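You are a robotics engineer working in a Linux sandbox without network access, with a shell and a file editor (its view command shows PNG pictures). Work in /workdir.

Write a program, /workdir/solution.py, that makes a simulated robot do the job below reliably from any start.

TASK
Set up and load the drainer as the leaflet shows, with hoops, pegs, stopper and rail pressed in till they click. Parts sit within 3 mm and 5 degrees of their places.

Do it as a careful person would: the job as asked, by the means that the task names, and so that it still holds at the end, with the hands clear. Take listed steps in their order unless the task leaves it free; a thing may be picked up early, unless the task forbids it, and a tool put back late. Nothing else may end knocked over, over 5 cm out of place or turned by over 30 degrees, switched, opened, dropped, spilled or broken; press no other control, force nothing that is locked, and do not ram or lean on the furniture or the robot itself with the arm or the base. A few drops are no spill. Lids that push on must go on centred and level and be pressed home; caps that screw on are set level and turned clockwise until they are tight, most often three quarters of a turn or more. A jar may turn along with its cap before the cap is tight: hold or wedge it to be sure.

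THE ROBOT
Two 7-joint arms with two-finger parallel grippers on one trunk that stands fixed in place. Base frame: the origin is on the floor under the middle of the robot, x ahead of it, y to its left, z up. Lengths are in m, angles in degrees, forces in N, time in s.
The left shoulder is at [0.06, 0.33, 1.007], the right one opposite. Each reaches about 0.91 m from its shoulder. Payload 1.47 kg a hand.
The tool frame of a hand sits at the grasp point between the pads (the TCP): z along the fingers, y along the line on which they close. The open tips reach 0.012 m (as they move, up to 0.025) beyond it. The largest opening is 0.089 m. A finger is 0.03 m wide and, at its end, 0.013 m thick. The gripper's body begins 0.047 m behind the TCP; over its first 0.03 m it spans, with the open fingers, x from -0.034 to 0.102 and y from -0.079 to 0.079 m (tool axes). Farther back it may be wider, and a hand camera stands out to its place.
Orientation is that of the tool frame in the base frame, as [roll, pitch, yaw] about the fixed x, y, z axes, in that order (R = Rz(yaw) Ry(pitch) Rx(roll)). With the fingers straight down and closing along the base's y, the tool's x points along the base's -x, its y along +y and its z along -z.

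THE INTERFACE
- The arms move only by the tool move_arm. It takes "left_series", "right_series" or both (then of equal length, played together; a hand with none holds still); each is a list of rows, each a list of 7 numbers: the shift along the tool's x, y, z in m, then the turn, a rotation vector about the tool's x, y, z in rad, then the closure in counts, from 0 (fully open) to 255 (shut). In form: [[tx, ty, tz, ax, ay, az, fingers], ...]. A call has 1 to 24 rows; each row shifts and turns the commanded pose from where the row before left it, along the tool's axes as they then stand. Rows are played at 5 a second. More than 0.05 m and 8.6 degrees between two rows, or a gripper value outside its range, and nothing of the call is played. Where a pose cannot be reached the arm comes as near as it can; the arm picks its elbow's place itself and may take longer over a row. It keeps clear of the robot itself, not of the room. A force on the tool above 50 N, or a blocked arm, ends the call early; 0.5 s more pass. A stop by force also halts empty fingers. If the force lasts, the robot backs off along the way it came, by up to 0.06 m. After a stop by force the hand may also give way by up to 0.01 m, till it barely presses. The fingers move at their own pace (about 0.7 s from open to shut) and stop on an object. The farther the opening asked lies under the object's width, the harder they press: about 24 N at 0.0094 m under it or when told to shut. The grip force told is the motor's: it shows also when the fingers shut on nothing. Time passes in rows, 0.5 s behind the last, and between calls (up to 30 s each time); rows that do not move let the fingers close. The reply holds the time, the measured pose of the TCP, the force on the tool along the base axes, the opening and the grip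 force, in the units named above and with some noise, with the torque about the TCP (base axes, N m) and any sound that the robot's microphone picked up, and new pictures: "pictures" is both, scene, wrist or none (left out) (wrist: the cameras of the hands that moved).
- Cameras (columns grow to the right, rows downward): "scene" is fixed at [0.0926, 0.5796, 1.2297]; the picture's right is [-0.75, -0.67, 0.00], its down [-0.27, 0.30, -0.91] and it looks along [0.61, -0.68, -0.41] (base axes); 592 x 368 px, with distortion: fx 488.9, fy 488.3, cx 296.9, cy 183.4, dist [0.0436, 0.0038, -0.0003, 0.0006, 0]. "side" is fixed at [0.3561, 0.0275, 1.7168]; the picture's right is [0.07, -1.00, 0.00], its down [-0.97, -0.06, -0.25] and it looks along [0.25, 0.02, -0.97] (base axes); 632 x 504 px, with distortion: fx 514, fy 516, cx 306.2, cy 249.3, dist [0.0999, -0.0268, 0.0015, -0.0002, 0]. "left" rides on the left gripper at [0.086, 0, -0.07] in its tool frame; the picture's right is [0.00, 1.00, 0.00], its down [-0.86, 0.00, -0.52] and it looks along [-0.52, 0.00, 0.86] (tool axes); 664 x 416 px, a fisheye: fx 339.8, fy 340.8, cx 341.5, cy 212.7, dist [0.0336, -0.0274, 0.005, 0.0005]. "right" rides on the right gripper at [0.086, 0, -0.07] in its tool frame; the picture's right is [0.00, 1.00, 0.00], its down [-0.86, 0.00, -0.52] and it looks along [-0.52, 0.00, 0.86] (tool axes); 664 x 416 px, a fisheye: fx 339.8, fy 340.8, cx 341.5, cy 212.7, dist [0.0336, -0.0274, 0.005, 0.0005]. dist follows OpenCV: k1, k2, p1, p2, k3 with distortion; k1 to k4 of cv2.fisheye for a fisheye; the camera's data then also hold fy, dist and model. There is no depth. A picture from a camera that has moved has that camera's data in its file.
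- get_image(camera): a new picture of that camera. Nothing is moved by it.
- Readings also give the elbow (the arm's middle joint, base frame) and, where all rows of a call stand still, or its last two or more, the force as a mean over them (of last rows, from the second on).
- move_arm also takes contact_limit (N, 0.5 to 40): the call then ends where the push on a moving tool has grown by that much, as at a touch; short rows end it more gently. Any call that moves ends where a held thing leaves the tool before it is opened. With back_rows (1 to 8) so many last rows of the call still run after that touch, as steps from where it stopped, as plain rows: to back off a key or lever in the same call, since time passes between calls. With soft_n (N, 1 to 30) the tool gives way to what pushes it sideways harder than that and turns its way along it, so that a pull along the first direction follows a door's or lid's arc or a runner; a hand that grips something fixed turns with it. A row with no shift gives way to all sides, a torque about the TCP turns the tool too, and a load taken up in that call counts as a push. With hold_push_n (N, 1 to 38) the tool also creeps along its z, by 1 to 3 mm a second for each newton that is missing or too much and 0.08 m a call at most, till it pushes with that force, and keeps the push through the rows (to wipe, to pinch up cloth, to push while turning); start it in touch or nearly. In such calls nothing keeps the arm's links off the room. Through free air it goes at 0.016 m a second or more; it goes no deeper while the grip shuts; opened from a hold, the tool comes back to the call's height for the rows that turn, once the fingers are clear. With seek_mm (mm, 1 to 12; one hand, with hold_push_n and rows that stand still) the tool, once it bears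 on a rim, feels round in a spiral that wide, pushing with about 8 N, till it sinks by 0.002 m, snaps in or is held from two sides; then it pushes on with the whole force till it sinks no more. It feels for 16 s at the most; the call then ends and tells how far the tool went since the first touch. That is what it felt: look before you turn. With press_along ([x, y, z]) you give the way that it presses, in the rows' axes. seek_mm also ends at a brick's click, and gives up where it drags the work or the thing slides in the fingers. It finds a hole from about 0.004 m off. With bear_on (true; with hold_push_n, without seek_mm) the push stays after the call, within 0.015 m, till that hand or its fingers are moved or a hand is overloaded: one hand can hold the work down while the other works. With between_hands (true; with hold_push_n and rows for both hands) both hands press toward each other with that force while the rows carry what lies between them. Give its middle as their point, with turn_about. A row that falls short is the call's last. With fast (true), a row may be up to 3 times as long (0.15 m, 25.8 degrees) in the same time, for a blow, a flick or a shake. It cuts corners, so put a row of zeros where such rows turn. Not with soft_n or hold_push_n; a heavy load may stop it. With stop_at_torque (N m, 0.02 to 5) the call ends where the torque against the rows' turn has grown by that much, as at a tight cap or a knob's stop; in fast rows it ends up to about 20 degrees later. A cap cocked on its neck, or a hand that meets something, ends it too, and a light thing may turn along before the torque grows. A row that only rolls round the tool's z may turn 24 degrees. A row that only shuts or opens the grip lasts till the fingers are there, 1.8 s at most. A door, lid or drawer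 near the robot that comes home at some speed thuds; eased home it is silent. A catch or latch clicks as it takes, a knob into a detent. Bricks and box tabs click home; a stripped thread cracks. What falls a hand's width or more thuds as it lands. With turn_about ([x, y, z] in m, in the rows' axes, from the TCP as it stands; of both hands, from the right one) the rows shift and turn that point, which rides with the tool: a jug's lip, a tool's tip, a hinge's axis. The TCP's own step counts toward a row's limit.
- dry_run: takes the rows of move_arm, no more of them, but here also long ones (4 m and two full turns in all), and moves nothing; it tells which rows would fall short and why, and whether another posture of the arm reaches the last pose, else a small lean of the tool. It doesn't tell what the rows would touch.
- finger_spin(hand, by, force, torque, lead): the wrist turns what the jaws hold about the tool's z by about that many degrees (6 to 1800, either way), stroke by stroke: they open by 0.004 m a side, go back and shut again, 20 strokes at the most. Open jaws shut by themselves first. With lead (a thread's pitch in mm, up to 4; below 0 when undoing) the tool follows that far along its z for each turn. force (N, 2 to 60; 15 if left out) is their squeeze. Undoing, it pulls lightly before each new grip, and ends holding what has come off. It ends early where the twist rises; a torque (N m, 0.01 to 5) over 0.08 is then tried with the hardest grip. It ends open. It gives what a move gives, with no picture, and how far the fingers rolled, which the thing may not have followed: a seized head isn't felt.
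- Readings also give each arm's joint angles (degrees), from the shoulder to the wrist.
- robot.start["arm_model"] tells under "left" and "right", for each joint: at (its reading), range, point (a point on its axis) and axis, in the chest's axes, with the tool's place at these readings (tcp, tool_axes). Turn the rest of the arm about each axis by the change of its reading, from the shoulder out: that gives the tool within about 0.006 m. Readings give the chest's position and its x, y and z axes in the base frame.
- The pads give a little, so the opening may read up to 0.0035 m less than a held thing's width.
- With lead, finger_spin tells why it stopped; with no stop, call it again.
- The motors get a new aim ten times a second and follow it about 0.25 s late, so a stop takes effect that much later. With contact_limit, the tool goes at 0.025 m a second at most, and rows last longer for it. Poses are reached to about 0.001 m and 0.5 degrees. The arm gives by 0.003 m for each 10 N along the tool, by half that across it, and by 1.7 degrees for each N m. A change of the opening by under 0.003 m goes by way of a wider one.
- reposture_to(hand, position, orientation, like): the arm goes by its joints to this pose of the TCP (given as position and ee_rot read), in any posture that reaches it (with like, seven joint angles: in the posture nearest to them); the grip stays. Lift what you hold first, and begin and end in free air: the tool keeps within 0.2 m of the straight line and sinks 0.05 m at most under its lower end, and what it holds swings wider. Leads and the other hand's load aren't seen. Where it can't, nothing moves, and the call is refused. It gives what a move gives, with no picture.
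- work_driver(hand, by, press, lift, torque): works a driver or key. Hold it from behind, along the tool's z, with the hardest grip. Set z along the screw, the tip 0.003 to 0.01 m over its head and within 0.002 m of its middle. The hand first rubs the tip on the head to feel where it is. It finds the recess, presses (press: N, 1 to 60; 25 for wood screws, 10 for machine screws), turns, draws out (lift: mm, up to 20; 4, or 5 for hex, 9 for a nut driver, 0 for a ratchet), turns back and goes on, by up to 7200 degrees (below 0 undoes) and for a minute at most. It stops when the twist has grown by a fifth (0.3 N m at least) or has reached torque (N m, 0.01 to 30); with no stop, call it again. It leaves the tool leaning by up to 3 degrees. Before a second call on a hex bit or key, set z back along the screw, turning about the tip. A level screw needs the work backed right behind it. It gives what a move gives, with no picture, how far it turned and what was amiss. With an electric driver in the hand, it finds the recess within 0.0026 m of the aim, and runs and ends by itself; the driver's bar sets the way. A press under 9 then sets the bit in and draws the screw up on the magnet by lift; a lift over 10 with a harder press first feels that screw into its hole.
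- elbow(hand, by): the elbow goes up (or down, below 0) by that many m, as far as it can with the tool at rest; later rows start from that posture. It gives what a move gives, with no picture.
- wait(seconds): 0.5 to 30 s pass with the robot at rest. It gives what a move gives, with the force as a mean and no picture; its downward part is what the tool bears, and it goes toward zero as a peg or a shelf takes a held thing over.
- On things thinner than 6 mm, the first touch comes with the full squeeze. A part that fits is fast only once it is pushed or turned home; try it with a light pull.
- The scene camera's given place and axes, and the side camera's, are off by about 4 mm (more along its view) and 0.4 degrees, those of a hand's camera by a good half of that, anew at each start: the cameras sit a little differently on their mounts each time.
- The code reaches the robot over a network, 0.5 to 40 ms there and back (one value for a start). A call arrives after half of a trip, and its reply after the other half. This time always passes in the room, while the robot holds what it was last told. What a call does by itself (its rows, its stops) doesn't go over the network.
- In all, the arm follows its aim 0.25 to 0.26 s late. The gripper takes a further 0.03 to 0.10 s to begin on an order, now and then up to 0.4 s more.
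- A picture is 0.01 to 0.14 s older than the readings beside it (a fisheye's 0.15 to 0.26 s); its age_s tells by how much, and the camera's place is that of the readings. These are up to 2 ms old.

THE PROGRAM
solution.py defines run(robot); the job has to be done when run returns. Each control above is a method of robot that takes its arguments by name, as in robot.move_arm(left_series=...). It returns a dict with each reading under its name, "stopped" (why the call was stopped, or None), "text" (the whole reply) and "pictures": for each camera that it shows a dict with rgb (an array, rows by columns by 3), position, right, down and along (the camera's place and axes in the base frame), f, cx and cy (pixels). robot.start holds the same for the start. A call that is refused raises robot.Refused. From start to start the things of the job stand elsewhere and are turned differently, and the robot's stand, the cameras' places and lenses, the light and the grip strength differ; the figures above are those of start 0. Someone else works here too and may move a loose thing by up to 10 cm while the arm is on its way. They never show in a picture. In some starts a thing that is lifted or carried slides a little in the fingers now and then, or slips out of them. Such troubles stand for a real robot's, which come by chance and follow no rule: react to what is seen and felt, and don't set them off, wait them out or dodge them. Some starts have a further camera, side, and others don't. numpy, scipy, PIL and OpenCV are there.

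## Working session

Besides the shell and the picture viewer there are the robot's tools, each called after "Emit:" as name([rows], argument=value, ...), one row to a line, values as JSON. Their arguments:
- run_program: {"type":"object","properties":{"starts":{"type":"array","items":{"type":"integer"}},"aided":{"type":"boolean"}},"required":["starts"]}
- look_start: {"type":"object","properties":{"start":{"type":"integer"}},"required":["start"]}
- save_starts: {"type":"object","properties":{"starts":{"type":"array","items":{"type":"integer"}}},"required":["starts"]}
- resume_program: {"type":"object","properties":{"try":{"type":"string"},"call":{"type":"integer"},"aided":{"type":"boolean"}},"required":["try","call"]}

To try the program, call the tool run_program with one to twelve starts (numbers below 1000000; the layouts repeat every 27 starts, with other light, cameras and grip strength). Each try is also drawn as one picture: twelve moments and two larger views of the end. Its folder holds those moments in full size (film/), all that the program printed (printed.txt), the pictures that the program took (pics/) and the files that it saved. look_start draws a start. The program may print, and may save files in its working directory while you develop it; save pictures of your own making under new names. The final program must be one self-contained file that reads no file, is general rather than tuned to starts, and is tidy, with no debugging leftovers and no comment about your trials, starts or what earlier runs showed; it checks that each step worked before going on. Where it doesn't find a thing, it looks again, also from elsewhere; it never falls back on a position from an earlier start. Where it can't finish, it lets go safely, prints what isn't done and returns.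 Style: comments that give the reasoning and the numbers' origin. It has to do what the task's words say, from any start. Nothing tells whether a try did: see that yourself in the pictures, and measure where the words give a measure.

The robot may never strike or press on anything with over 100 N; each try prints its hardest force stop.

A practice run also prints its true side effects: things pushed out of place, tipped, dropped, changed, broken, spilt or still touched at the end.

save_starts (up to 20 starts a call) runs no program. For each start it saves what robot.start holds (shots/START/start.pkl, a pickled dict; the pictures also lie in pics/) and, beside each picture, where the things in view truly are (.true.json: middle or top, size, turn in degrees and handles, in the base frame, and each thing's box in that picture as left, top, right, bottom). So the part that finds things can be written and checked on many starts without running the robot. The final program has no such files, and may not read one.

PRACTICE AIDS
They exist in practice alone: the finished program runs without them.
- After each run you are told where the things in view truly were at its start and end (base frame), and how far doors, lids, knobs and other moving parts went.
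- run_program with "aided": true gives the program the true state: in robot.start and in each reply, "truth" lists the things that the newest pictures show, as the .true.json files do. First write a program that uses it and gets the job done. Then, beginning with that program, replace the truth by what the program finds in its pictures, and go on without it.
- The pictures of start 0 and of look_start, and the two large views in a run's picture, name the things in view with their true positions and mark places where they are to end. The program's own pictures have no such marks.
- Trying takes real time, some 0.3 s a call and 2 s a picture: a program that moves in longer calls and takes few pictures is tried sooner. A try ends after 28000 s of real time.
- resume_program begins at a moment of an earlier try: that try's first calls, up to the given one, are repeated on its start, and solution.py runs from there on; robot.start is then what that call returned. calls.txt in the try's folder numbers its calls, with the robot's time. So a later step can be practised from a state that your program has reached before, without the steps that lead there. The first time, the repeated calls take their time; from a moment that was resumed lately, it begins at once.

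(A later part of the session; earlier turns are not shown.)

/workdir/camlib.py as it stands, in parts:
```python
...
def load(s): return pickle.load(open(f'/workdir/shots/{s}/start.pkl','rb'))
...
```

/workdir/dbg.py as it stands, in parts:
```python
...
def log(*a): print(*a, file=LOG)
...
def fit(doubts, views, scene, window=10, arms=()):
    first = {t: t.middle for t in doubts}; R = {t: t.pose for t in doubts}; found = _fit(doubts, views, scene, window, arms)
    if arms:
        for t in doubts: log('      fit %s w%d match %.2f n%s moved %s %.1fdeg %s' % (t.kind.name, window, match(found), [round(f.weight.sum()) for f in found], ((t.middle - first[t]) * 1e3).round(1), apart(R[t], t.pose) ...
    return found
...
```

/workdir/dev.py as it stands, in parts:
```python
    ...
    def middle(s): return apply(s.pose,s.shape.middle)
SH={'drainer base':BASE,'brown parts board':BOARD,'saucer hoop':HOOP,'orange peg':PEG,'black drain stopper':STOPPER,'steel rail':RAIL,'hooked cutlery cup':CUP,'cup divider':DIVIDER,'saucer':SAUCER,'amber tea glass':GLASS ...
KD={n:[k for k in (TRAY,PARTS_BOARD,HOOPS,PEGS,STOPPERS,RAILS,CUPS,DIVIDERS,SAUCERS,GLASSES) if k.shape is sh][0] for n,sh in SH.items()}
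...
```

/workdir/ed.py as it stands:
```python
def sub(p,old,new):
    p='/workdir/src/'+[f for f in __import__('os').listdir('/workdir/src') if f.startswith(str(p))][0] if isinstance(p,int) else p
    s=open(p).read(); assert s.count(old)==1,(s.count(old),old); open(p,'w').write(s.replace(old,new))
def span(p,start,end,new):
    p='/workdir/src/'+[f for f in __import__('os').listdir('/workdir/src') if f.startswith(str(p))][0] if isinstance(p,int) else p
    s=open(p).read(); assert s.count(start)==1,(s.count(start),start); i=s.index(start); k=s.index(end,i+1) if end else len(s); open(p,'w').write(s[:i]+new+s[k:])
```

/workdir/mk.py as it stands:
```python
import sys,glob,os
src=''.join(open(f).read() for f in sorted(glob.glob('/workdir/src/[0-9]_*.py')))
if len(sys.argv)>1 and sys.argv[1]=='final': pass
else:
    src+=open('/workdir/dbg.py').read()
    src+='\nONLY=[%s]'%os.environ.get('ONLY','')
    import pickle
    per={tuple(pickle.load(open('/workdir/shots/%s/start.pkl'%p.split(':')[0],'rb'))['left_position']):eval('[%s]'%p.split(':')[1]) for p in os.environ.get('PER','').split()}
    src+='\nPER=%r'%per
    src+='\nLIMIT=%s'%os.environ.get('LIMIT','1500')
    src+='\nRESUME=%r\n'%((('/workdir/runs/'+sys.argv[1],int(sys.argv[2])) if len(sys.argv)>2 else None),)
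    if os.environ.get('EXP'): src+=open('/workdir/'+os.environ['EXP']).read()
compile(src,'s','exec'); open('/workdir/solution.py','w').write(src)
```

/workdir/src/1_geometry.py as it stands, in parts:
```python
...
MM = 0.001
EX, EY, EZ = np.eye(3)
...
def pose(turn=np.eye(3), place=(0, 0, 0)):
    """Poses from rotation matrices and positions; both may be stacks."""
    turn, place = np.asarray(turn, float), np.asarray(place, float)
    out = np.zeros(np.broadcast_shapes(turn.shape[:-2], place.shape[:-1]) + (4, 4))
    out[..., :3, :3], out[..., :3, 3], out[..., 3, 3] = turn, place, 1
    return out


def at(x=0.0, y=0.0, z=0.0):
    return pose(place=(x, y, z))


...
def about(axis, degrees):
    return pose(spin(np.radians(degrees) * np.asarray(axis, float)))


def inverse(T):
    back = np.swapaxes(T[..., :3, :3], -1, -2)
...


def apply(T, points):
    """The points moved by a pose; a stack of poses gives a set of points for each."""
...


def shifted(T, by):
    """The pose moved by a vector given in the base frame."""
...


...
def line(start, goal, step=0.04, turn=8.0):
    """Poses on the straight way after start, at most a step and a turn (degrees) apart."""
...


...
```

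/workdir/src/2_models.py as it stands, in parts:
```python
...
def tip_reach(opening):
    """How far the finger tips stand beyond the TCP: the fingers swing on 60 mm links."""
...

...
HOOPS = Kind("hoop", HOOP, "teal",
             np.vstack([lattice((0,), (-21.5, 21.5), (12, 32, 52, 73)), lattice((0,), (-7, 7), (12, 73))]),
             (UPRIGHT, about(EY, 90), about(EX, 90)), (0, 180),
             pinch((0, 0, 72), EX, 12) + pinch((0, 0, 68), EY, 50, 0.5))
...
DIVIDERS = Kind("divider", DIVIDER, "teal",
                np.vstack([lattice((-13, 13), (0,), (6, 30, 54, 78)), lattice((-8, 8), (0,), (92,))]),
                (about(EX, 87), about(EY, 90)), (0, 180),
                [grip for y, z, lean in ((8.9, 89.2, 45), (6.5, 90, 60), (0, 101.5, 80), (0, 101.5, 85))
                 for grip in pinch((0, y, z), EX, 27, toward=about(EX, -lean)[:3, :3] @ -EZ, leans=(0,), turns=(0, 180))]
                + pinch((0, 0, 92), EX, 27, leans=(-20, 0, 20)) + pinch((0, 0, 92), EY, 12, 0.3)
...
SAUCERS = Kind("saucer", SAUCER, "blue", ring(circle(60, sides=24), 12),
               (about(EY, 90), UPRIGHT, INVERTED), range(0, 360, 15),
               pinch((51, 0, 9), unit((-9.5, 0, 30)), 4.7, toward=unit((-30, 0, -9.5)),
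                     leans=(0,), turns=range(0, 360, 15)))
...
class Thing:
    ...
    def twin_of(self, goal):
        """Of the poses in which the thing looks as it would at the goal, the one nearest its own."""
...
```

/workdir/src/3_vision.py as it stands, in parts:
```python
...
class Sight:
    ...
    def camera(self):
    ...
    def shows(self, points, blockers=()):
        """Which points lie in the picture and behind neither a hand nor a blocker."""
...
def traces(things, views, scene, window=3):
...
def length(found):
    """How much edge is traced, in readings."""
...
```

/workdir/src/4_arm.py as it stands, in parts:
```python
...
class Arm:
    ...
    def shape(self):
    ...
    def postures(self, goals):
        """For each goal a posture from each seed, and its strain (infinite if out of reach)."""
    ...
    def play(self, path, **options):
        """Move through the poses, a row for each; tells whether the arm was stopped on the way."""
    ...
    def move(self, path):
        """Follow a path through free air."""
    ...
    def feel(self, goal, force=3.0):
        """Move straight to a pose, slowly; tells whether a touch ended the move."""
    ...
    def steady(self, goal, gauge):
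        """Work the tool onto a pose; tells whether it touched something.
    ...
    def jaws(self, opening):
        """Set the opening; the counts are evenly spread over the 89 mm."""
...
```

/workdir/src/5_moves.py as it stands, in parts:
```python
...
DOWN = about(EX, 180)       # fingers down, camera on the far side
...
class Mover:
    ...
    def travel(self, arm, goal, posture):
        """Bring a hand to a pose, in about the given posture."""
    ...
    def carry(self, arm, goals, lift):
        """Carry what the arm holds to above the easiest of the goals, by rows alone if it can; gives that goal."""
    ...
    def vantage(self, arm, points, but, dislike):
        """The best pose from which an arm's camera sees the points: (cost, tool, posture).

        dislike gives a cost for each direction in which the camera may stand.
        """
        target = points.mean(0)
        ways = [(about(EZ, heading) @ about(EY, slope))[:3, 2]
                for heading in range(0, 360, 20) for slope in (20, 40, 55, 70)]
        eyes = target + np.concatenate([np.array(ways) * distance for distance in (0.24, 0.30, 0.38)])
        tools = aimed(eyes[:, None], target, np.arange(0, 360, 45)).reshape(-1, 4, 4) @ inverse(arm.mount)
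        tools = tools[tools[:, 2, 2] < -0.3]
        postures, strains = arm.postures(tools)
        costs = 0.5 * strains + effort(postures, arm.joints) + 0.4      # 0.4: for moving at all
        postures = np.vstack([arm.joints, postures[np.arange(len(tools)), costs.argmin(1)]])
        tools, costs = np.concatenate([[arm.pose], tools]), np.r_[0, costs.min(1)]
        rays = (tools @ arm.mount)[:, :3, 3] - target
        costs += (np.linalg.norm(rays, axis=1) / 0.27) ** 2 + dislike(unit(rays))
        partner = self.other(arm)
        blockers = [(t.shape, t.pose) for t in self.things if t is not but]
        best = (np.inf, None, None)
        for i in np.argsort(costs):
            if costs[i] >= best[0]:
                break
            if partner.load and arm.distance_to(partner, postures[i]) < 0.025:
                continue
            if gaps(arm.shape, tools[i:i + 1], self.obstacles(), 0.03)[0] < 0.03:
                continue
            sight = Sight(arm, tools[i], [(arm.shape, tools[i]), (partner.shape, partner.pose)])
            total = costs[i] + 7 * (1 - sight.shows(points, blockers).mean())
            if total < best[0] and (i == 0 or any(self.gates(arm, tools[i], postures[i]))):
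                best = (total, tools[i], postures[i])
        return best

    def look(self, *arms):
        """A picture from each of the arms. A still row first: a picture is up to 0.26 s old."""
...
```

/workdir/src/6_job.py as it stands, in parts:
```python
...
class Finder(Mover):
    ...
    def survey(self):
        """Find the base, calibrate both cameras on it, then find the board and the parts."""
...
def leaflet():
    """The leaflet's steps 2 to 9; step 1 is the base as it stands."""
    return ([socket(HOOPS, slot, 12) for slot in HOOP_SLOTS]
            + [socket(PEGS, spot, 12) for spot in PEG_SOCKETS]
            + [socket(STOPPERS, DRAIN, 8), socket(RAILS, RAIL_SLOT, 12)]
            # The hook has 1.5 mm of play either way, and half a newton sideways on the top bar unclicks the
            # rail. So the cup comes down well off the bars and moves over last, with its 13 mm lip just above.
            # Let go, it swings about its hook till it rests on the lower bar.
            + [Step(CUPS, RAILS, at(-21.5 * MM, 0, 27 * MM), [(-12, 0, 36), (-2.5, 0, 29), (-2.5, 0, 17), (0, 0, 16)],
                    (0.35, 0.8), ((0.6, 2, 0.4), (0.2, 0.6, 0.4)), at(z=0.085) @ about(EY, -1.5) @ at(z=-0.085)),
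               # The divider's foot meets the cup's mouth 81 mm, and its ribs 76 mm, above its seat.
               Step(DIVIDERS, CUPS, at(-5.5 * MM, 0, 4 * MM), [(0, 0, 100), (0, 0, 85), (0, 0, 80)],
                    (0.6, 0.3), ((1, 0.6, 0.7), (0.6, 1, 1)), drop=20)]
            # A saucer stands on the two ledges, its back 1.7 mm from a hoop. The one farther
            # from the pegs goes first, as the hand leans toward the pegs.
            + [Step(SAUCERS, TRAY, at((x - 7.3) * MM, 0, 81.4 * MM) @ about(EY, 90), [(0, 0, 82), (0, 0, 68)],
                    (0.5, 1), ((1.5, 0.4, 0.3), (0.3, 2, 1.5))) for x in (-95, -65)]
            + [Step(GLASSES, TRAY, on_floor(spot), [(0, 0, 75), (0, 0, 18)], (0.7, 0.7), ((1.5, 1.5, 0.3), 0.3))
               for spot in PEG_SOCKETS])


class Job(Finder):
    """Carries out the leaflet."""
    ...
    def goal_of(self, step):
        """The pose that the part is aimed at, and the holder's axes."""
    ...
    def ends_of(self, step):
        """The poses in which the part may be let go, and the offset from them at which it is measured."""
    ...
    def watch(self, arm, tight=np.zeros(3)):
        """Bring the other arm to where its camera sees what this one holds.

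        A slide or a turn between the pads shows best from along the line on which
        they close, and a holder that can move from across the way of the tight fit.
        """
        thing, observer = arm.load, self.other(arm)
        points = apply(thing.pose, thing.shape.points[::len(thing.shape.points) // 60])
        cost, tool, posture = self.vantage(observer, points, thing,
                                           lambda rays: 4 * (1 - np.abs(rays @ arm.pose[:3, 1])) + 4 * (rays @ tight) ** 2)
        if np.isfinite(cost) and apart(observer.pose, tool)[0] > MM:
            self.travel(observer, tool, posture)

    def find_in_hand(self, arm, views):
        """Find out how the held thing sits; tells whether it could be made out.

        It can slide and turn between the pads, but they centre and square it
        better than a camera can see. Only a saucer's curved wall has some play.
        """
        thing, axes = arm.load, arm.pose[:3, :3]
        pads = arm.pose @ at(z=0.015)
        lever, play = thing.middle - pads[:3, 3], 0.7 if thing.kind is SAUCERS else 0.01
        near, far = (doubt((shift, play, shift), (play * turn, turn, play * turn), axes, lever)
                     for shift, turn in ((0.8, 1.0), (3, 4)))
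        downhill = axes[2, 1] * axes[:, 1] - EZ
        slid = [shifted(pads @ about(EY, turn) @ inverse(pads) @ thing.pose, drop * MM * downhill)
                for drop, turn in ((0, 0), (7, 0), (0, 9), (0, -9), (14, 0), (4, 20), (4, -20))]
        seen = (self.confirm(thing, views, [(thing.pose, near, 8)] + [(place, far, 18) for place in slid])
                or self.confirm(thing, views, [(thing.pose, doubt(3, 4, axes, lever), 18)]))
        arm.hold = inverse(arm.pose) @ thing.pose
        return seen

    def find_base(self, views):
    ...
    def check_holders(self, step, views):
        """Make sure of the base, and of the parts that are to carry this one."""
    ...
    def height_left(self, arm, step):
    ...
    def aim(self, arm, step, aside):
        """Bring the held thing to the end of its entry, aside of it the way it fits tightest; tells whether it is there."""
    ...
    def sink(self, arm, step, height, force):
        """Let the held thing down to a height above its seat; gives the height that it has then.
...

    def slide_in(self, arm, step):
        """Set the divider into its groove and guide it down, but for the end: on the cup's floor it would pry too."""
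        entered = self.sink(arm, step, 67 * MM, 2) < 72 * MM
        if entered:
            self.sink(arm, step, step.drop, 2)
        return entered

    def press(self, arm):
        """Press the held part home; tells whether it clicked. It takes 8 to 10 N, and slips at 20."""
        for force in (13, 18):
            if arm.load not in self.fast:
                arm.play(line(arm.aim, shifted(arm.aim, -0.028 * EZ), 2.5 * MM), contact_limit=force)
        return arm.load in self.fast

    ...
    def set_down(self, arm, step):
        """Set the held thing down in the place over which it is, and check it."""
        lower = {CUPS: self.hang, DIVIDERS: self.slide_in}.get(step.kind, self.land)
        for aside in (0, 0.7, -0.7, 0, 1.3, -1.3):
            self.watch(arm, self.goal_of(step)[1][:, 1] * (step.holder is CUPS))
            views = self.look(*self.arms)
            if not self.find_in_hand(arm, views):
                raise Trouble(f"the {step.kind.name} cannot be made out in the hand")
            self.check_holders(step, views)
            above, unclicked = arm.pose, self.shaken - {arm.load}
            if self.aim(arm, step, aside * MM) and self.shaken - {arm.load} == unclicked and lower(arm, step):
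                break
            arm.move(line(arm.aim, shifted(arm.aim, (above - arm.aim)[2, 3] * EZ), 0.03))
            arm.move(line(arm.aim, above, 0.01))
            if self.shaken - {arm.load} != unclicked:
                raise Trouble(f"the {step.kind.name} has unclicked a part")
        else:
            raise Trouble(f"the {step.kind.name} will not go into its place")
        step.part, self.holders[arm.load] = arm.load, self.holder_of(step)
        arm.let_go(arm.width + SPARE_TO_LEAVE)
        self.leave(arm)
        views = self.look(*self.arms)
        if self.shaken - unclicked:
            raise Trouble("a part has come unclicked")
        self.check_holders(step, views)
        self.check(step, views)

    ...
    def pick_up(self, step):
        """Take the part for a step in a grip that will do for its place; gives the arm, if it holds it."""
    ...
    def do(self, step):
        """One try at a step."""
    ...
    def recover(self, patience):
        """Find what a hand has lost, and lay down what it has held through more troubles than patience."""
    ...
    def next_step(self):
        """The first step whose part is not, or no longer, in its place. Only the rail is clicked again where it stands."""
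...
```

```bash
cd /workdir && cat > e2.py <<'EOF'
from ed import *
sub(6,"better than a camera can see. Only a saucer's curved wall has some play.","better than a camera can see. A saucer's wall and the divider's head have some play.")
sub(6,"0.7 if thing.kind is SAUCERS else 0.01","{SAUCERS: 0.7, DIVIDERS: 0.3}.get(thing.kind, 0.01)")
sub(6,'''        arm.hold = inverse(arm.pose) @ thing.pose
        return seen
''','''        if seen:
            fit({thing: near}, views, self.things, 6)
        arm.hold = inverse(arm.pose) @ thing.pose
        return seen or length(traces([thing], views, self.things)) < 25     # the pads hide too much to tell
''')
sub(6,'''        points = apply(thing.pose, thing.shape.points[::len(thing.shape.points) // 60])
''','''        points = thing.shape.points[::len(thing.shape.points) // 60]
        points = apply(thing.pose, points[points[:, 2] < 0.045] if thing.kind is DIVIDERS else points)
''')
sub(5,"for heading in range(0, 360, 20) for slope in (20, 40, 55, 70)]","for heading in range(0, 360, 15) for slope in (20, 40, 55, 70, 80)]")
sub(5,'''        best = (np.inf, None, None)
        for i in np.argsort(costs):''','''        alike = [(t.shape, t.pose) for t in self.things if but and t is not but and t.kind.colour == but.kind.colour]
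        best = (np.inf, None, None)
        for i in np.argsort(costs):''')
sub(5,'''            total = costs[i] + 7 * (1 - sight.shows(points, blockers).mean())
''','''            # Edges are faint before a background of their own colour.
            behind = 2.5 * points - 1.5 * sight.camera[:3, 3]
            total = costs[i] + 7 * (1 - np.mean(sight.shows(points, blockers) * (0.6 + 0.4 * sight.shows(behind, alike))))
''')
sub(6,"(0.6, 0.3), ((1, 0.6, 0.7), (0.6, 1, 1)), drop=20)]","(0.6, 0.3), ((1, 0.6, 0.7), (0.6, 1, 1)), drop=66)]")
span(6,"    def slide_in(self, arm, step):","    def press(self, arm):",'''    def slide_in(self, arm, step):
        """Set the divider 10 mm into its groove, which takes it from there: a hand that guided it on would pry too."""
        return self.sink(arm, step, step.drop, 2) < 72 * MM

''')
sub(6,"        for aside in (0, 0.7, -0.7, 0, 1.3, -1.3):","        for aside in (0,) if step.clicks else (0, 0.7, -0.7, 0, 1.3, -1.3):    # a socket is felt for anyway")
EOF
python3 e2.py && cat t30.py && cat t43.py && export OMP_NUM_THREADS=1 OPENBLAS_NUM_THREADS=1 && (timeout 550 python3 t30.py 8 0 1 2 3 4 5 6 7 8 9 10 11 12 13 > o1.txt 2>&1 & timeout 550 python3 t30.py 8 14 15 16 17 18 19 20 21 22 23 24 25 26 > o2.txt 2>&1; wait; cat o1.txt o2.txt)
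```

```text
from sim import *
def upto(n,k):
    r=Fake(n); j=SJ(r); r.job=j; j.n=n; j.costs=[]; j.calibrate(0,0)
    for st in j.steps[:k]:
        t=[t for t in j.all_of(st.kind) if t not in j.holders][0]; t.pose=j.goal_of(st)[0]; st.part=t; j.holders[t]=j.holder_of(st)
    return j
if __name__=='__main__':
  for n in map(int,sys.argv[2:]):
    k=int(sys.argv[1]); j=upto(n,k); st=j.steps[k]; goal,axes=j.goal_of(st); t=[t for t in j.all_of(st.kind) if t not in j.holders][0]
    t0=time.time(); g=j.plan(t,*j.ends_of(st))
    print(n,'lies',t.middle,'head',t.pose[:3,2],'goal',goal[:3,3],'|',g and '%s %.1f w%.0f+%.0f z%s -> %s'%(g.arm.side,g.cost,g.width*1e3,g.spare*1e3,(t.pose@inverse(g.hold))[:3,2],(goal@inverse(g.hold))[:3,2]),'%.0fs'%(time.time()-t0),flush=True)
from rep import *
for run in ('036_start22','036_start19','036_start9','035_start17'):
    job,V=survey_of(run); base=job.all_of(TRAY)[0]
    search=Search(V,(0.4,-0.6),(0.95,0.6),5*MM)
    G=search.guesses(PARTS_BOARD,[UPRIGHT],[base.pose[2,3]])
    print(run,[((g[:2,3]*1e3).round().tolist(),round(np.degrees(np.arctan2(g[1,0],g[0,0])),1)) for g in G[:5]])
    b=Thing(PARTS_BOARD,G[0]); t0=time.time(); F=fit({b:doubt((5,5,0.05),(LEVEL,LEVEL,1.5))},V,[base],14); print('  ',b.pose[:2,3]*1e3,match(F),time.time()-t0); p=b.pose
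    for s in (-0.03,-0.02,-0.01,0.01,0.02,0.03):
        b.pose=p@at(x=s); F=fit({b:doubt((5,1,0.05),(LEVEL,LEVEL,0.2))},V,[base],14); print('    ',s,b.pose[:2,3]*1e3,'%.3f'%match(F))
0 lies [ 0.59 -0.14  0.76] head [ 0.42 -0.91  0.05] goal [ 0.72 -0.1   0.79] | right 2.3 w27+12 z[-0.28  0.61 -0.74] -> [-0.71 -0.   -0.71] 1s
1 lies [ 0.57 -0.3   0.76] head [ 1.   -0.07  0.05] goal [ 0.72 -0.2   0.79] | None 1s
2 lies [ 0.6  -0.17  0.76] head [-0.05  1.    0.05] goal [ 0.72 -0.05  0.79] | right 2.4 w27+12 z[ 0.   -0.03 -1.  ] -> [-1.   -0.   -0.09] 1s
3 lies [ 0.65 -0.19  0.76] head [ 0.36 -0.93  0.05] goal [ 0.72 -0.05  0.79] | right 2.4 w27+12 z[-0.24  0.62 -0.74] -> [-0.71 -0.   -0.71] 1s
4 lies [ 0.79 -0.34  0.76] head [-0.56 -0.83  0.07] goal [ 0.72 -0.15  0.79] | None 1s
5 lies [ 0.54 -0.33  0.76] head [ 0.82 -0.57  0.05] goal [ 0.72 -0.15  0.79] | right 4.3 w27+12 z[-0.37  0.26 -0.89] -> [-0.87 -0.   -0.5 ] 1s
6 lies [ 0.57 -0.32  0.76] head [-0.82 -0.57  0.05] goal [ 0.72 -0.1   0.79] | right 2.8 w27+12 z[ 0.1   0.07 -0.99] -> [-0.98 -0.   -0.17] 1s
7 lies [ 0.57 -0.17  0.76] head [ 0.89 -0.45  0.05] goal [ 0.72 -0.1   0.79] | right 3.0 w27+12 z[-0.4   0.21 -0.89] -> [-0.87 -0.   -0.5 ] 1s
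8 lies [ 0.75 -0.35  0.76] head [1.   0.02 0.05] goal [ 0.72 -0.15  0.79] | right 5.6 w37+12 z[ 0. -0. -1.] -> [-1.   -0.   -0.05] 0s
9 lies [ 0.58 -0.17  0.76] head [-0.41  0.91  0.05] goal [ 0.72 -0.1   0.79] | left 2.2 w27+12 z[ 0.18 -0.41 -0.89] -> [-0.87 -0.   -0.5 ] 0s
10 lies [ 0.58 -0.07  0.76] head [-0.48  0.87  0.05] goal [0.72 0.   0.79] | right 2.5 w27+12 z[ 0.32 -0.59 -0.74] -> [-0.71 -0.   -0.71] 1s
11 lies [ 0.65 -0.34  0.76] head [ 0.88 -0.47  0.  ] goal [0.68 0.07 0.79] | None 1s
12 lies [ 0.55 -0.19  0.76] head [-0.98 -0.19  0.05] goal [ 0.72 -0.1   0.79] | left 2.0 w27+12 z[ 0.66  0.13 -0.74] -> [-0.71 -0.   -0.71] 1s
13 lies [ 0.52 -0.41  0.75] head [0.95 0.27 0.12] goal [ 0.72 -0.2   0.79] | None 1s
14 lies [ 0.59 -0.01  0.76] head [-0.16 -0.99  0.05] goal [0.72 0.   0.79] | right 2.6 w27+12 z[ 0.1   0.66 -0.74] -> [-0.71 -0.   -0.71] 1s
15 lies [ 0.6  -0.26  0.76] head [-0.85 -0.53  0.05] goal [ 0.72 -0.05  0.79] | right 7.0 w37+12 z[-0.  0. -1.] -> [-1.   -0.   -0.05] 1s
16 lies [ 0.59 -0.21  0.76] head [-0.09  0.99  0.05] goal [ 0.72 -0.1   0.79] | left 3.2 w27+12 z[ 0.06 -0.67 -0.74] -> [-0.71 -0.   -0.71] 1s
17 lies [ 0.54 -0.14  0.76] head [-0.87 -0.5   0.  ] goal [ 0.72 -0.05  0.79] | left 2.0 w27+12 z[ 0.61  0.35 -0.71] -> [-0.71 -0.   -0.71] 0s
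18 lies [ 0.58 -0.1   0.76] head [0.68 0.73 0.05] goal [ 0.72 -0.05  0.79] | right 4.5 w37+12 z[ 0. -0. -1.] -> [-1.   -0.   -0.05] 1s
19 lies [ 0.56 -0.3   0.76] head [-0.9  -0.44  0.05] goal [ 0.72 -0.1   0.79] | right 2.8 w27+12 z[ 0.41  0.2  -0.89] -> [-0.87 -0.   -0.5 ] 0s
20 lies [ 0.58 -0.2   0.76] head [ 0.99 -0.12  0.05] goal [ 0.72 -0.1   0.79] | right 5.3 w27+12 z[-0.03  0.   -1.  ] -> [-1.   -0.   -0.09] 2s
21 lies [ 0.61 -0.2   0.76] head [-0.14  0.99  0.05] goal [ 0.72 -0.1   0.79] | right 4.8 w37+12 z[ 0.  0. -1.] -> [-1.   -0.   -0.05] 2s
22 lies [ 0.54 -0.18  0.76] head [-0.56  0.83  0.05] goal [ 0.72 -0.1   0.79] | left 2.3 w27+12 z[ 0.25 -0.38 -0.89] -> [-0.87 -0.   -0.5 ] 1s
23 lies [ 0.56 -0.42  0.76] head [0.98 0.21 0.05] goal [ 0.72 -0.2   0.79] | right 2.4 w27+12 z[-0.44 -0.09 -0.89] -> [-0.87 -0.   -0.5 ] 1s
24 lies [ 0.62 -0.29  0.76] head [ 0.86 -0.5   0.05] goal [ 0.72 -0.1   0.79] | right 4.9 w27+12 z[-0.03  0.02 -1.  ] -> [-1.   -0.   -0.09] 1s
25 lies [ 0.57 -0.19  0.76] head [0.95 0.31 0.05] goal [ 0.72 -0.1   0.79] | None 1s
26 lies [ 0.55 -0.27  0.76] head [ 0.28 -0.96  0.05] goal [ 0.72 -0.1   0.79] | right 2.6 w27+12 z[-0.18  0.64 -0.74] -> [-0.71 -0.   -0.71] 1s
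```

```bash
cd /workdir && grep -n -B8 -A3 "land saucer" runs/036_start12/log.txt | cut -c1-170 | head -40; grep -h -B3 "land saucer" runs/03[0-5]*/log.txt | cut -c1-170 | tail -20
```

```text
556-      fit saucer match 0.69 tint 0.23 n[53, 30] moved [-1.4  0.3  0.9] 0.9deg err[-0.8  0.3  1. ] tilt 89.6/89 cpu 0.6
557-      fit base match 0.73 tint 0.52 n[101, 90] moved [ 0.4 -0.7  0.2] 0.1deg err[ 0.3 -1.3  0.8] tilt 0.0/0 cpu 0.3
558-  #369 t809 l n3 c3.0 p[685.4  82.6 963.7] e[ 1.   0.2 -0.6] F[ 0 -1 -2] w5.1  
559-  #370 t810 l n1 c3.0 p[685.2  82.7 962.2] e[ 0.8  0.3 -0.1] F[ 0  0 -1] w5.1  
560-   aim saucer True [-0.3  0.4 67.9]
561-  #371 t815 l n24 c2 p[684.6  82.1 916.3] e[ 0.2 -0.3  0.5] F[ 0  0 -1] w5.1  heard: pop
562-   suspects [('hoop', array([700.,  73., 800.])), ('hoop', array([699., 103., 800.]))]
563-  #372 t818 l n13 c2 p[684.4  81.4 894.6]  F[-1  0 -1] w5.1 TOUCH11 
564:   land saucer True [ 1.1 -0.3  0.2]
565-  #373 t819 l n2  p[684.7  81.8 894.7] e[0.3 0.4 0.1] F[0 0 0] w12.1  
566-  #374 t821 l n5  p[678.5  74.3 962.4] e[-0.1  0.1 -0.3] F[0 0 0] w12.1  
567-  #375 t822 l n1  p[678.7  74.6 962.6] e[ 0.1  0.4 -0.1] F[0 1 0] w12.1  
--
710-      fit saucer match 0.79 tint 0.25 n[53, 31] moved [-0.4  0.3 -0.5] 0.7deg err[0.4 0.1 0.6] tilt 89.5/89 cpu 0.7
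711-      fit base match 0.79 tint 0.62 n[102, 98] moved [ 0.3  0.4 -0. ] 0.4deg err[ 0.3 -0.2  0.6] tilt 0.0/0 cpu 0.4
712-  #469 t1013 l n3 c3.0 p[684.1  83.3 964.6] e[ 0.2  1.3 -0.9] F[ 0  0 -1] w4.9  
713-  #470 t1014 l n1 c3.0 p[683.3  81.8 963.1] e[-0.6 -0.2 -0.4] F[ 0  0 -1] w4.9  
714-   aim saucer True [ 0.3 -0.4 67.6]
715-  #471 t1019 l n24 c2 p[684.8  82.5 917.5] e[0.9 0.5 0.5] F[ 1  0 -1] w4.9  heard: pop
716-   suspects [('hoop', array([700.,  73., 800.])), ('hoop', array([699., 103., 800.]))]
717-  #472 t1022 l n13 c2 p[684.   82.1 895.5]  F[1 1 0] w4.9 TOUCH11 
718:   land saucer True [ 0.1  0.4 -0. ]
719-  #473 t1023 l n2  p[684.   82.1 895.6] e[0.  0.  0.1] F[0 0 0] w12.1  
720-  #474 t1025 l n5  p[677.9  72.5 962.6] e[ 0.1 -1.9 -1. ] F[ 1 -1  0] w12.1  
721-  #475 t1026 l n1  p[678.   72.9 962.9] e[ 0.2 -1.5 -0.7] F[0 0 1] w12.1  
```

```bash
cd /workdir && cat > x7.py <<'EOF'
def truth_of(job,*names):
    return [(t['name'][-5:],np.round(np.array(t['centre'])*1e3).astype(int).tolist(),t.get('tilt')) for t in (job.robot.truth or []) if t['name'] in names]
def upto(job,k):
    for _ in range(12):
        step=job.next_step()
        if step is None or job.steps.index(step)>=k: return
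        try: job.recover(1); job.do(step)
        except Trouble as e:
            log('>>',e)
            for a in job.arms: a.troubles+=1
def saucer(job):
    upto(job,3); arm=None
    while not arm:
        try: arm=job.pick_up(job.steps[3])
        except Trouble as e: log('>>',e)
    y0=job.board.pose[1,3]
    plan={0:[(0,55,1),(0,25,-1),(1,40,1)],1:[(0,25,1),(0,25,-1),(1,15,1)],2:[(0,5,1),(0,5,-1),(1,60,1)]}[0 if abs(y0)<0.02 else 1 if y0>0 else 2]
    last=None
    for slot,h,sign in [(0,5,0)]*3+plan:
        step=job.steps[3+slot]
        if last is None or sign==0 or slot!=last:
            if last is None: job.carry(arm,*job.ends_of(step))
            else:
                arm.play(shifted(arm.aim,(0.082-job.height_left(arm,step))*EZ)[None]); goal,A=job.goal_of(step)
                arm.move(line(arm.aim,shifted(arm.load.twin_of(goal)@inverse(arm.hold),0.082*EZ)))
            job.watch(arm); V=job.look(*job.arms); job.find_in_hand(arm,V); job.check_holders(step,V)
            goal,A=job.goal_of(step); final=arm.load.twin_of(goal)@inverse(arm.hold); X=A[:,0]
            def off():
                T=arm.load.pose; G=arm.load.twin_of(goal); low=apply(inverse(G),G[:3,3]-0.057*EZ)
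                return 'centre %.1f bottom %.1f h %.0f'%((T-G)[:3,3]@X*1e3,(apply(T,low)-apply(G,low))@X*1e3,(T-G)[2,3]*1e3)
            arm.feel(shifted(final,0.07*EZ-0.002*X)); arm.steady(shifted(final,0.068*EZ-0.002*X),A/(0.5*MM,MM,2*MM))
        last=slot; n=len(job.shaken)
        if h<job.height_left(arm,step)*1e3-5:
            if h<40<job.height_left(arm,step)*1e3:
                arm.play(shifted(final,0.04*EZ-0.001*X)[None]); arm.steady(shifted(final,0.038*EZ),A/(0.5*MM,MM,3*MM)); log('## at 38',off(),len(job.shaken)-n)
            arm.play(shifted(final,h*MM*EZ)[None]); log('## down',off(),len(job.shaken)-n)
        if sign:
            n=len(job.shaken); seen=[]
            for k in range(24):
                arm.play(shifted(arm.aim,sign*0.4*MM*X)[None]); seen.append(off())
                if len(job.shaken)>n: break
            log('## window',slot,h,sign,len(job.shaken)-n,seen[-3:])
            arm.play(shifted(final,h*MM*EZ)[None])
def foot(job):
    upto(job,3); step=job.steps[0]; rail=step.part; L,R=job.arms
    seat,axes=job.goal_of(step); X=axes[:,0]
    edge=at(6*MM,0,15.7*MM)@about(EY,25)@DOWN@at(x=7*MM,z=-tip_reach(0)); outside=at(0.03,0,0.05)@edge@at(z=-0.02)
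    P,S=R.postures(seat@outside); job.travel(R,seat@outside,P[np.argmin(S)]); R.jaws(0)
    def push(a,f): R.play(line(R.aim,shifted(R.aim,-0.03*(axes@about(EY,a)[:3,2])),2.5*MM),contact_limit=f); return ((R.pose-seat@edge)[:3,3]@axes*1e3).round(1)[::2]
    V=[[(20,18)],[(8,18)],[(0,18)],[(-25,5),(20,18)],[(0,6),(20,18)],[(-25,5),(10,18)]]
    for n in range(100):
        job.find_base(job.look(R)); seat,axes=job.goal_of(step)
        high=seat@at(0.022,0,0.092)@edge
        if rail in job.fast:
            R.move(line(R.aim,shifted(high,0.012*X),0.02)); R.move(line(R.aim,shifted(high,-0.006*X),0.005))
            for k in range(14):
                R.play(shifted(R.aim,-1.5*MM*X)[None])
                if rail not in job.fast: break
            log('## nudged',k,rail in job.fast)
            R.move(line(R.aim,shifted(high,0.012*X),0.01)); R.move(line(R.aim,seat@outside,0.02))
        log('##',truth_of(job,'steel rail','hooked cutlery cup','cup divider')) if job.look(R) else 0
        v=V[n%len(V)]; near=seat@edge@at(z=-8*MM); hist=[]
        for k in range(9):
            if k==3: log('## FAIL',v,hist); hist=[]
            vv=v if k<3 else V[(n+k)%len(V)]
            R.feel(near); R.steady(near,np.eye(3)/MM); o=[]
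            for a,f in vv:
                if rail not in job.fast: o.append(push(a,f))
            R.move(line(R.aim,R.aim@at(z=-0.01),4*MM)); hist.append(o if k<3 else (vv,o))
            if rail in job.fast: break
        log('## foot',v,k+1,rail in job.fast,hist)
        R.move(line(R.aim,seat@outside,0.02))
def work(job):
    job.survey()
    (saucer if job.steps[0].kind is HOOPS else foot)(job)
Job.work=work; Job.finish=lambda job:0
EOF
EXP=x7.py LIMIT=800 PER="12:0,1,2,9,10 2:0,1,2,9,10 5:0,1,2,9,10 9:6,7,8 22:6,7,8" python3 mk.py
```

```text
(no output)
```

Emit:
run_program(starts=[12,2,5,9,22], aided=true)

```text
start 12: the program ran to its end; ended at 523 s after 326 calls; force stops 0; side effects: drainer saucer0 is still touched; picture: runs/037_start12/film.png
truly, at the start (base frame, m): drainer base middle [0.701, -0.005, 0.767], turned -90.0 degrees; hooked cutlery cup middle [0.635, -0.267, 0.796], turned 113.0 degrees; cup divider middle [0.553, -0.192, 0.756], turned -79.0 degrees; saucer middle [0.716, 0.191, 0.813], turned -90.0 degrees; saucer middle [0.716, 0.256, 0.813], turned -90.0 degrees; amber tea glass middle [0.571, 0.185, 0.788], turned -90.0 degrees; amber tea glass middle [0.571, 0.275, 0.788], turned -90.0 degrees; saucer hoop middle [0.561, 0.105, 0.791], turned -90.0 degrees; saucer hoop middle [0.561, 0.06, 0.791], turned -90.0 degrees; saucer hoop middle [0.561, 0.015, 0.791], turned -90.0 degrees; orange peg middle [0.561, -0.035, 0.781], turned -90.0 degrees; orange peg middle [0.561, -0.08, 0.781], turned -90.0 degrees; black drain stopper middle [0.527, -0.063, 0.764], turned 148.0 degrees; steel rail middle [0.711, -0.19, 0.812], turned -90.0 degrees; yellow dish cloth middle [0.746, -0.464, 0.762]; bamboo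 linen crate middle [0.75, -0.49, 0.765], turned -90.0 degrees
truly, at the end (base frame, m): drainer base middle [0.7, -0.005, 0.767], turned -90.0 degrees; hooked cutlery cup middle [0.635, -0.267, 0.796], turned 113.0 degrees; cup divider middle [0.553, -0.192, 0.756], turned -79.0 degrees; saucer middle [0.699, 0.06, 0.875], turned -108.0 degrees; saucer middle [0.716, 0.256, 0.813], turned -90.0 degrees; amber tea glass middle [0.571, 0.185, 0.788], turned -90.0 degrees; amber tea glass middle [0.571, 0.275, 0.788], turned -90.0 degrees; saucer hoop middle [0.699, 0.045, 0.8], turned -90.0 degrees; saucer hoop middle [0.699, 0.075, 0.8], turned -89.0 degrees; saucer hoop middle [0.699, 0.105, 0.8], turned -90.0 degrees; orange peg middle [0.561, -0.035, 0.781], turned -90.0 degrees; orange peg middle [0.561, -0.08, 0.781], turned -90.0 degrees; black drain stopper middle [0.527, -0.063, 0.764], turned 148.0 degrees; steel rail middle [0.711, -0.19, 0.812], turned -90.0 degrees; brown parts board middle [0.656, -0.005, 0.778], turned -90.0 degrees; drainer leaflet middle [0.899, -0.005, 0.873], turned -90.0 degrees
Not done: saucer, saucer

start 2: the program ran to its end; ended at 374 s after 232 calls; force stops 0; side effects: drainer saucer0 is still touched; picture: runs/037_start2/film.png
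truly, at the start (base frame, m): drainer base middle [0.701, 0.045, 0.767], turned -90.0 degrees; hooked cutlery cup middle [0.686, -0.226, 0.796], turned 32.0 degrees; cup divider middle [0.597, -0.166, 0.756], turned -177.0 degrees; saucer middle [0.716, 0.241, 0.813], turned -90.0 degrees; saucer middle [0.716, 0.306, 0.813], turned -89.0 degrees; amber tea glass middle [0.571, 0.235, 0.788], turned -90.0 degrees; amber tea glass middle [0.571, 0.325, 0.788], turned -90.0 degrees; saucer hoop middle [0.561, 0.155, 0.791], turned -90.0 degrees; saucer hoop middle [0.561, 0.11, 0.791], turned -90.0 degrees; saucer hoop middle [0.561, 0.065, 0.791], turned -90.0 degrees; orange peg middle [0.561, 0.015, 0.781], turned -90.0 degrees; orange peg middle [0.561, -0.03, 0.781], turned -90.0 degrees; black drain stopper middle [0.635, 0.203, 0.764], turned -173.0 degrees; steel rail middle [0.711, -0.14, 0.812], turned -90.0 degrees; brown parts board middle [0.656, 0.045, 0.778], turned -90.0 degrees; red checked tea towel middle [0.69, 0.538, 0.759]
truly, at the end (base frame, m): drainer base middle [0.701, 0.045, 0.767], turned -90.0 degrees; hooked cutlery cup middle [0.686, -0.226, 0.796], turned 32.0 degrees; cup divider middle [0.597, -0.166, 0.756], turned -177.0 degrees; saucer middle [0.701, 0.11, 0.848], turned -136.0 degrees; saucer middle [0.716, 0.306, 0.813], turned -89.0 degrees; amber tea glass middle [0.571, 0.235, 0.788], turned -90.0 degrees; amber tea glass middle [0.571, 0.325, 0.788], turned -90.0 degrees; saucer hoop middle [0.701, 0.095, 0.8], turned -90.0 degrees; saucer hoop middle [0.701, 0.125, 0.8], turned -90.0 degrees; saucer hoop middle [0.701, 0.154, 0.8], turned -90.0 degrees; orange peg middle [0.561, 0.015, 0.781], turned -90.0 degrees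; orange peg middle [0.561, -0.03, 0.781], turned -90.0 degrees; black drain stopper middle [0.635, 0.203, 0.764], turned -173.0 degrees; steel rail middle [0.711, -0.14, 0.812], turned -90.0 degrees; brown parts board middle [0.656, 0.045, 0.778], turned -90.0 degrees; drainer leaflet middle [0.899, 0.045, 0.873], turned -90.0 degrees
Not done: saucer, saucer

start 5: the program ran to its end; ended at 335 s after 194 calls; force stops 0; side effects: drainer saucer0 is still touched; picture: runs/037_start5/film.png
truly, at the start (base frame, m): drainer base middle [0.701, -0.055, 0.767], turned -90.0 degrees; hooked cutlery cup middle [0.623, -0.302, 0.796], turned -175.0 degrees; cup divider middle [0.544, -0.328, 0.756], turned 55.0 degrees; saucer middle [0.716, 0.141, 0.813], turned -90.0 degrees; saucer middle [0.716, 0.206, 0.813], turned -90.0 degrees; amber tea glass middle [0.571, 0.135, 0.788], turned -90.0 degrees; amber tea glass middle [0.571, 0.225, 0.788], turned -90.0 degrees; saucer hoop middle [0.561, 0.055, 0.791], turned -90.0 degrees; saucer hoop middle [0.561, 0.01, 0.791], turned -90.0 degrees; saucer hoop middle [0.561, -0.035, 0.791], turned -90.0 degrees; orange peg middle [0.561, -0.085, 0.781], turned -90.0 degrees; orange peg middle [0.561, -0.13, 0.781], turned -90.0 degrees; black drain stopper middle [0.773, -0.294, 0.764], turned -155.0 degrees; steel rail middle [0.711, -0.24, 0.812], turned -90.0 degrees; brown parts board middle [0.656, -0.055, 0.778], turned -90.0 degrees; yellow dish cloth middle [0.746, -0.514, 0.762]
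truly, at the end (base frame, m): drainer base middle [0.701, -0.055, 0.767], turned -90.0 degrees; hooked cutlery cup middle [0.623, -0.302, 0.796], turned -175.0 degrees; cup divider middle [0.544, -0.328, 0.756], turned 55.0 degrees; saucer middle [0.701, 0.01, 0.894], turned -178.0 degrees; saucer middle [0.716, 0.206, 0.813], turned -90.0 degrees; amber tea glass middle [0.571, 0.135, 0.788], turned -90.0 degrees; amber tea glass middle [0.571, 0.225, 0.788], turned -90.0 degrees; saucer hoop middle [0.701, -0.005, 0.799], turned -90.0 degrees; saucer hoop middle [0.701, 0.025, 0.8], turned -90.0 degrees; saucer hoop middle [0.701, 0.054, 0.8], turned -90.0 degrees; orange peg middle [0.561, -0.085, 0.781], turned -90.0 degrees; orange peg middle [0.561, -0.13, 0.781], turned -90.0 degrees; black drain stopper middle [0.773, -0.294, 0.764], turned -155.0 degrees; steel rail middle [0.711, -0.24, 0.812], turned -90.0 degrees; brown parts board middle [0.656, -0.055, 0.778], turned -90.0 degrees; drainer leaflet middle [0.899, -0.055, 0.873], turned -90.0 degrees
Not done: saucer, saucer

start 9: the program ran to its end; ended at 800 s after 509 calls; force stops 0; side effects: none; picture: runs/037_start9/film.png
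truly, at the start (base frame, m): drainer base middle [0.701, -0.005, 0.767], turned -90.0 degrees; hooked cutlery cup middle [0.662, -0.301, 0.796], turned 79.0 degrees; cup divider middle [0.58, -0.168, 0.756], turned -156.0 degrees; saucer middle [0.716, 0.191, 0.813], turned -90.0 degrees; saucer middle [0.716, 0.256, 0.813], turned -90.0 degrees; amber tea glass middle [0.571, 0.185, 0.788], turned -90.0 degrees; amber tea glass middle [0.571, 0.275, 0.788], turned -90.0 degrees; saucer hoop middle [0.561, 0.105, 0.791], turned -90.0 degrees; saucer hoop middle [0.561, 0.06, 0.791], turned -90.0 degrees; saucer hoop middle [0.561, 0.015, 0.791], turned -90.0 degrees; orange peg middle [0.561, -0.035, 0.781], turned -90.0 degrees; orange peg middle [0.561, -0.08, 0.781], turned -90.0 degrees; black drain stopper middle [0.531, -0.07, 0.764], turned -174.0 degrees; steel rail middle [0.711, -0.19, 0.812], turned -90.0 degrees; brown parts board middle [0.656, -0.005, 0.778], turned -90.0 degrees; yellow dish cloth middle [0.746, -0.464, 0.762]
truly, at the end (base frame, m): drainer base middle [0.703, -0.003, 0.767], turned -89.0 degrees; hooked cutlery cup middle [0.719, -0.09, 0.829], turned -89.0 degrees; cup divider middle [0.719, -0.081, 0.838], turned 91.0 degrees; saucer middle [0.716, 0.191, 0.813], turned -90.0 degrees; saucer middle [0.716, 0.256, 0.813], turned -90.0 degrees; amber tea glass middle [0.571, 0.185, 0.788], turned -90.0 degrees; amber tea glass middle [0.571, 0.275, 0.788], turned -90.0 degrees; saucer hoop middle [0.562, 0.105, 0.791], turned -90.0 degrees; saucer hoop middle [0.562, 0.06, 0.791], turned -90.0 degrees; saucer hoop middle [0.562, 0.015, 0.791], turned -90.0 degrees; orange peg middle [0.562, -0.035, 0.781], turned -90.0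 degrees; orange peg middle [0.562, -0.08, 0.781], turned -90.0 degrees; black drain stopper middle [0.532, -0.07, 0.764], turned -174.0 degrees; steel rail middle [0.719, -0.112, 0.821], turned -89.0 degrees; brown parts board middle [0.657, -0.004, 0.778], turned -90.0 degrees; drainer leaflet middle [0.899, -0.005, 0.873], turned -90.0 degrees

start 22: the program ran to its end; ended at 800 s after 554 calls; force stops 0; side effects: none; picture: runs/037_start22/film.png
truly, at the start (base frame, m): drainer base middle [0.701, -0.005, 0.767], turned -90.0 degrees; hooked cutlery cup middle [0.685, -0.281, 0.796], turned 163.0 degrees; cup divider middle [0.542, -0.179, 0.756], turned -146.0 degrees; saucer middle [0.716, 0.191, 0.813], turned -90.0 degrees; saucer middle [0.716, 0.256, 0.813], turned -90.0 degrees; amber tea glass middle [0.571, 0.185, 0.788], turned -90.0 degrees; amber tea glass middle [0.571, 0.275, 0.788], turned -90.0 degrees; saucer hoop middle [0.561, 0.105, 0.791], turned -90.0 degrees; saucer hoop middle [0.561, 0.06, 0.791], turned -90.0 degrees; saucer hoop middle [0.561, 0.015, 0.791], turned -90.0 degrees; orange peg middle [0.561, -0.035, 0.781], turned -90.0 degrees; orange peg middle [0.561, -0.08, 0.781], turned -90.0 degrees; black drain stopper middle [0.621, -0.251, 0.764], turned 178.0 degrees; steel rail middle [0.711, -0.19, 0.812], turned -90.0 degrees; brown parts board middle [0.656, -0.005, 0.778], turned -90.0 degrees
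truly, at the end (base frame, m): drainer base middle [0.703, -0.003, 0.767], turned -89.0 degrees; hooked cutlery cup middle [0.718, -0.09, 0.829], turned -89.0 degrees; cup divider middle [0.718, -0.081, 0.838], turned 91.0 degrees; saucer middle [0.716, 0.191, 0.813], turned -90.0 degrees; saucer middle [0.716, 0.256, 0.813], turned -90.0 degrees; amber tea glass middle [0.571, 0.186, 0.788], turned -90.0 degrees; amber tea glass middle [0.571, 0.276, 0.788], turned -90.0 degrees; saucer hoop middle [0.562, 0.106, 0.791], turned -90.0 degrees; saucer hoop middle [0.562, 0.061, 0.791], turned -90.0 degrees; saucer hoop middle [0.562, 0.016, 0.791], turned -90.0 degrees; orange peg middle [0.562, -0.034, 0.781], turned -90.0 degrees; orange peg middle [0.562, -0.079, 0.781], turned -90.0 degrees; black drain stopper middle [0.622, -0.25, 0.764], turned 178.0 degrees; steel rail middle [0.719, -0.112, 0.821], turned -89.0 degrees; brown parts board middle [0.657, -0.004, 0.778], turned -90.0 degrees; drainer leaflet middle [0.899, -0.005, 0.873], turned -90.0 degrees
```

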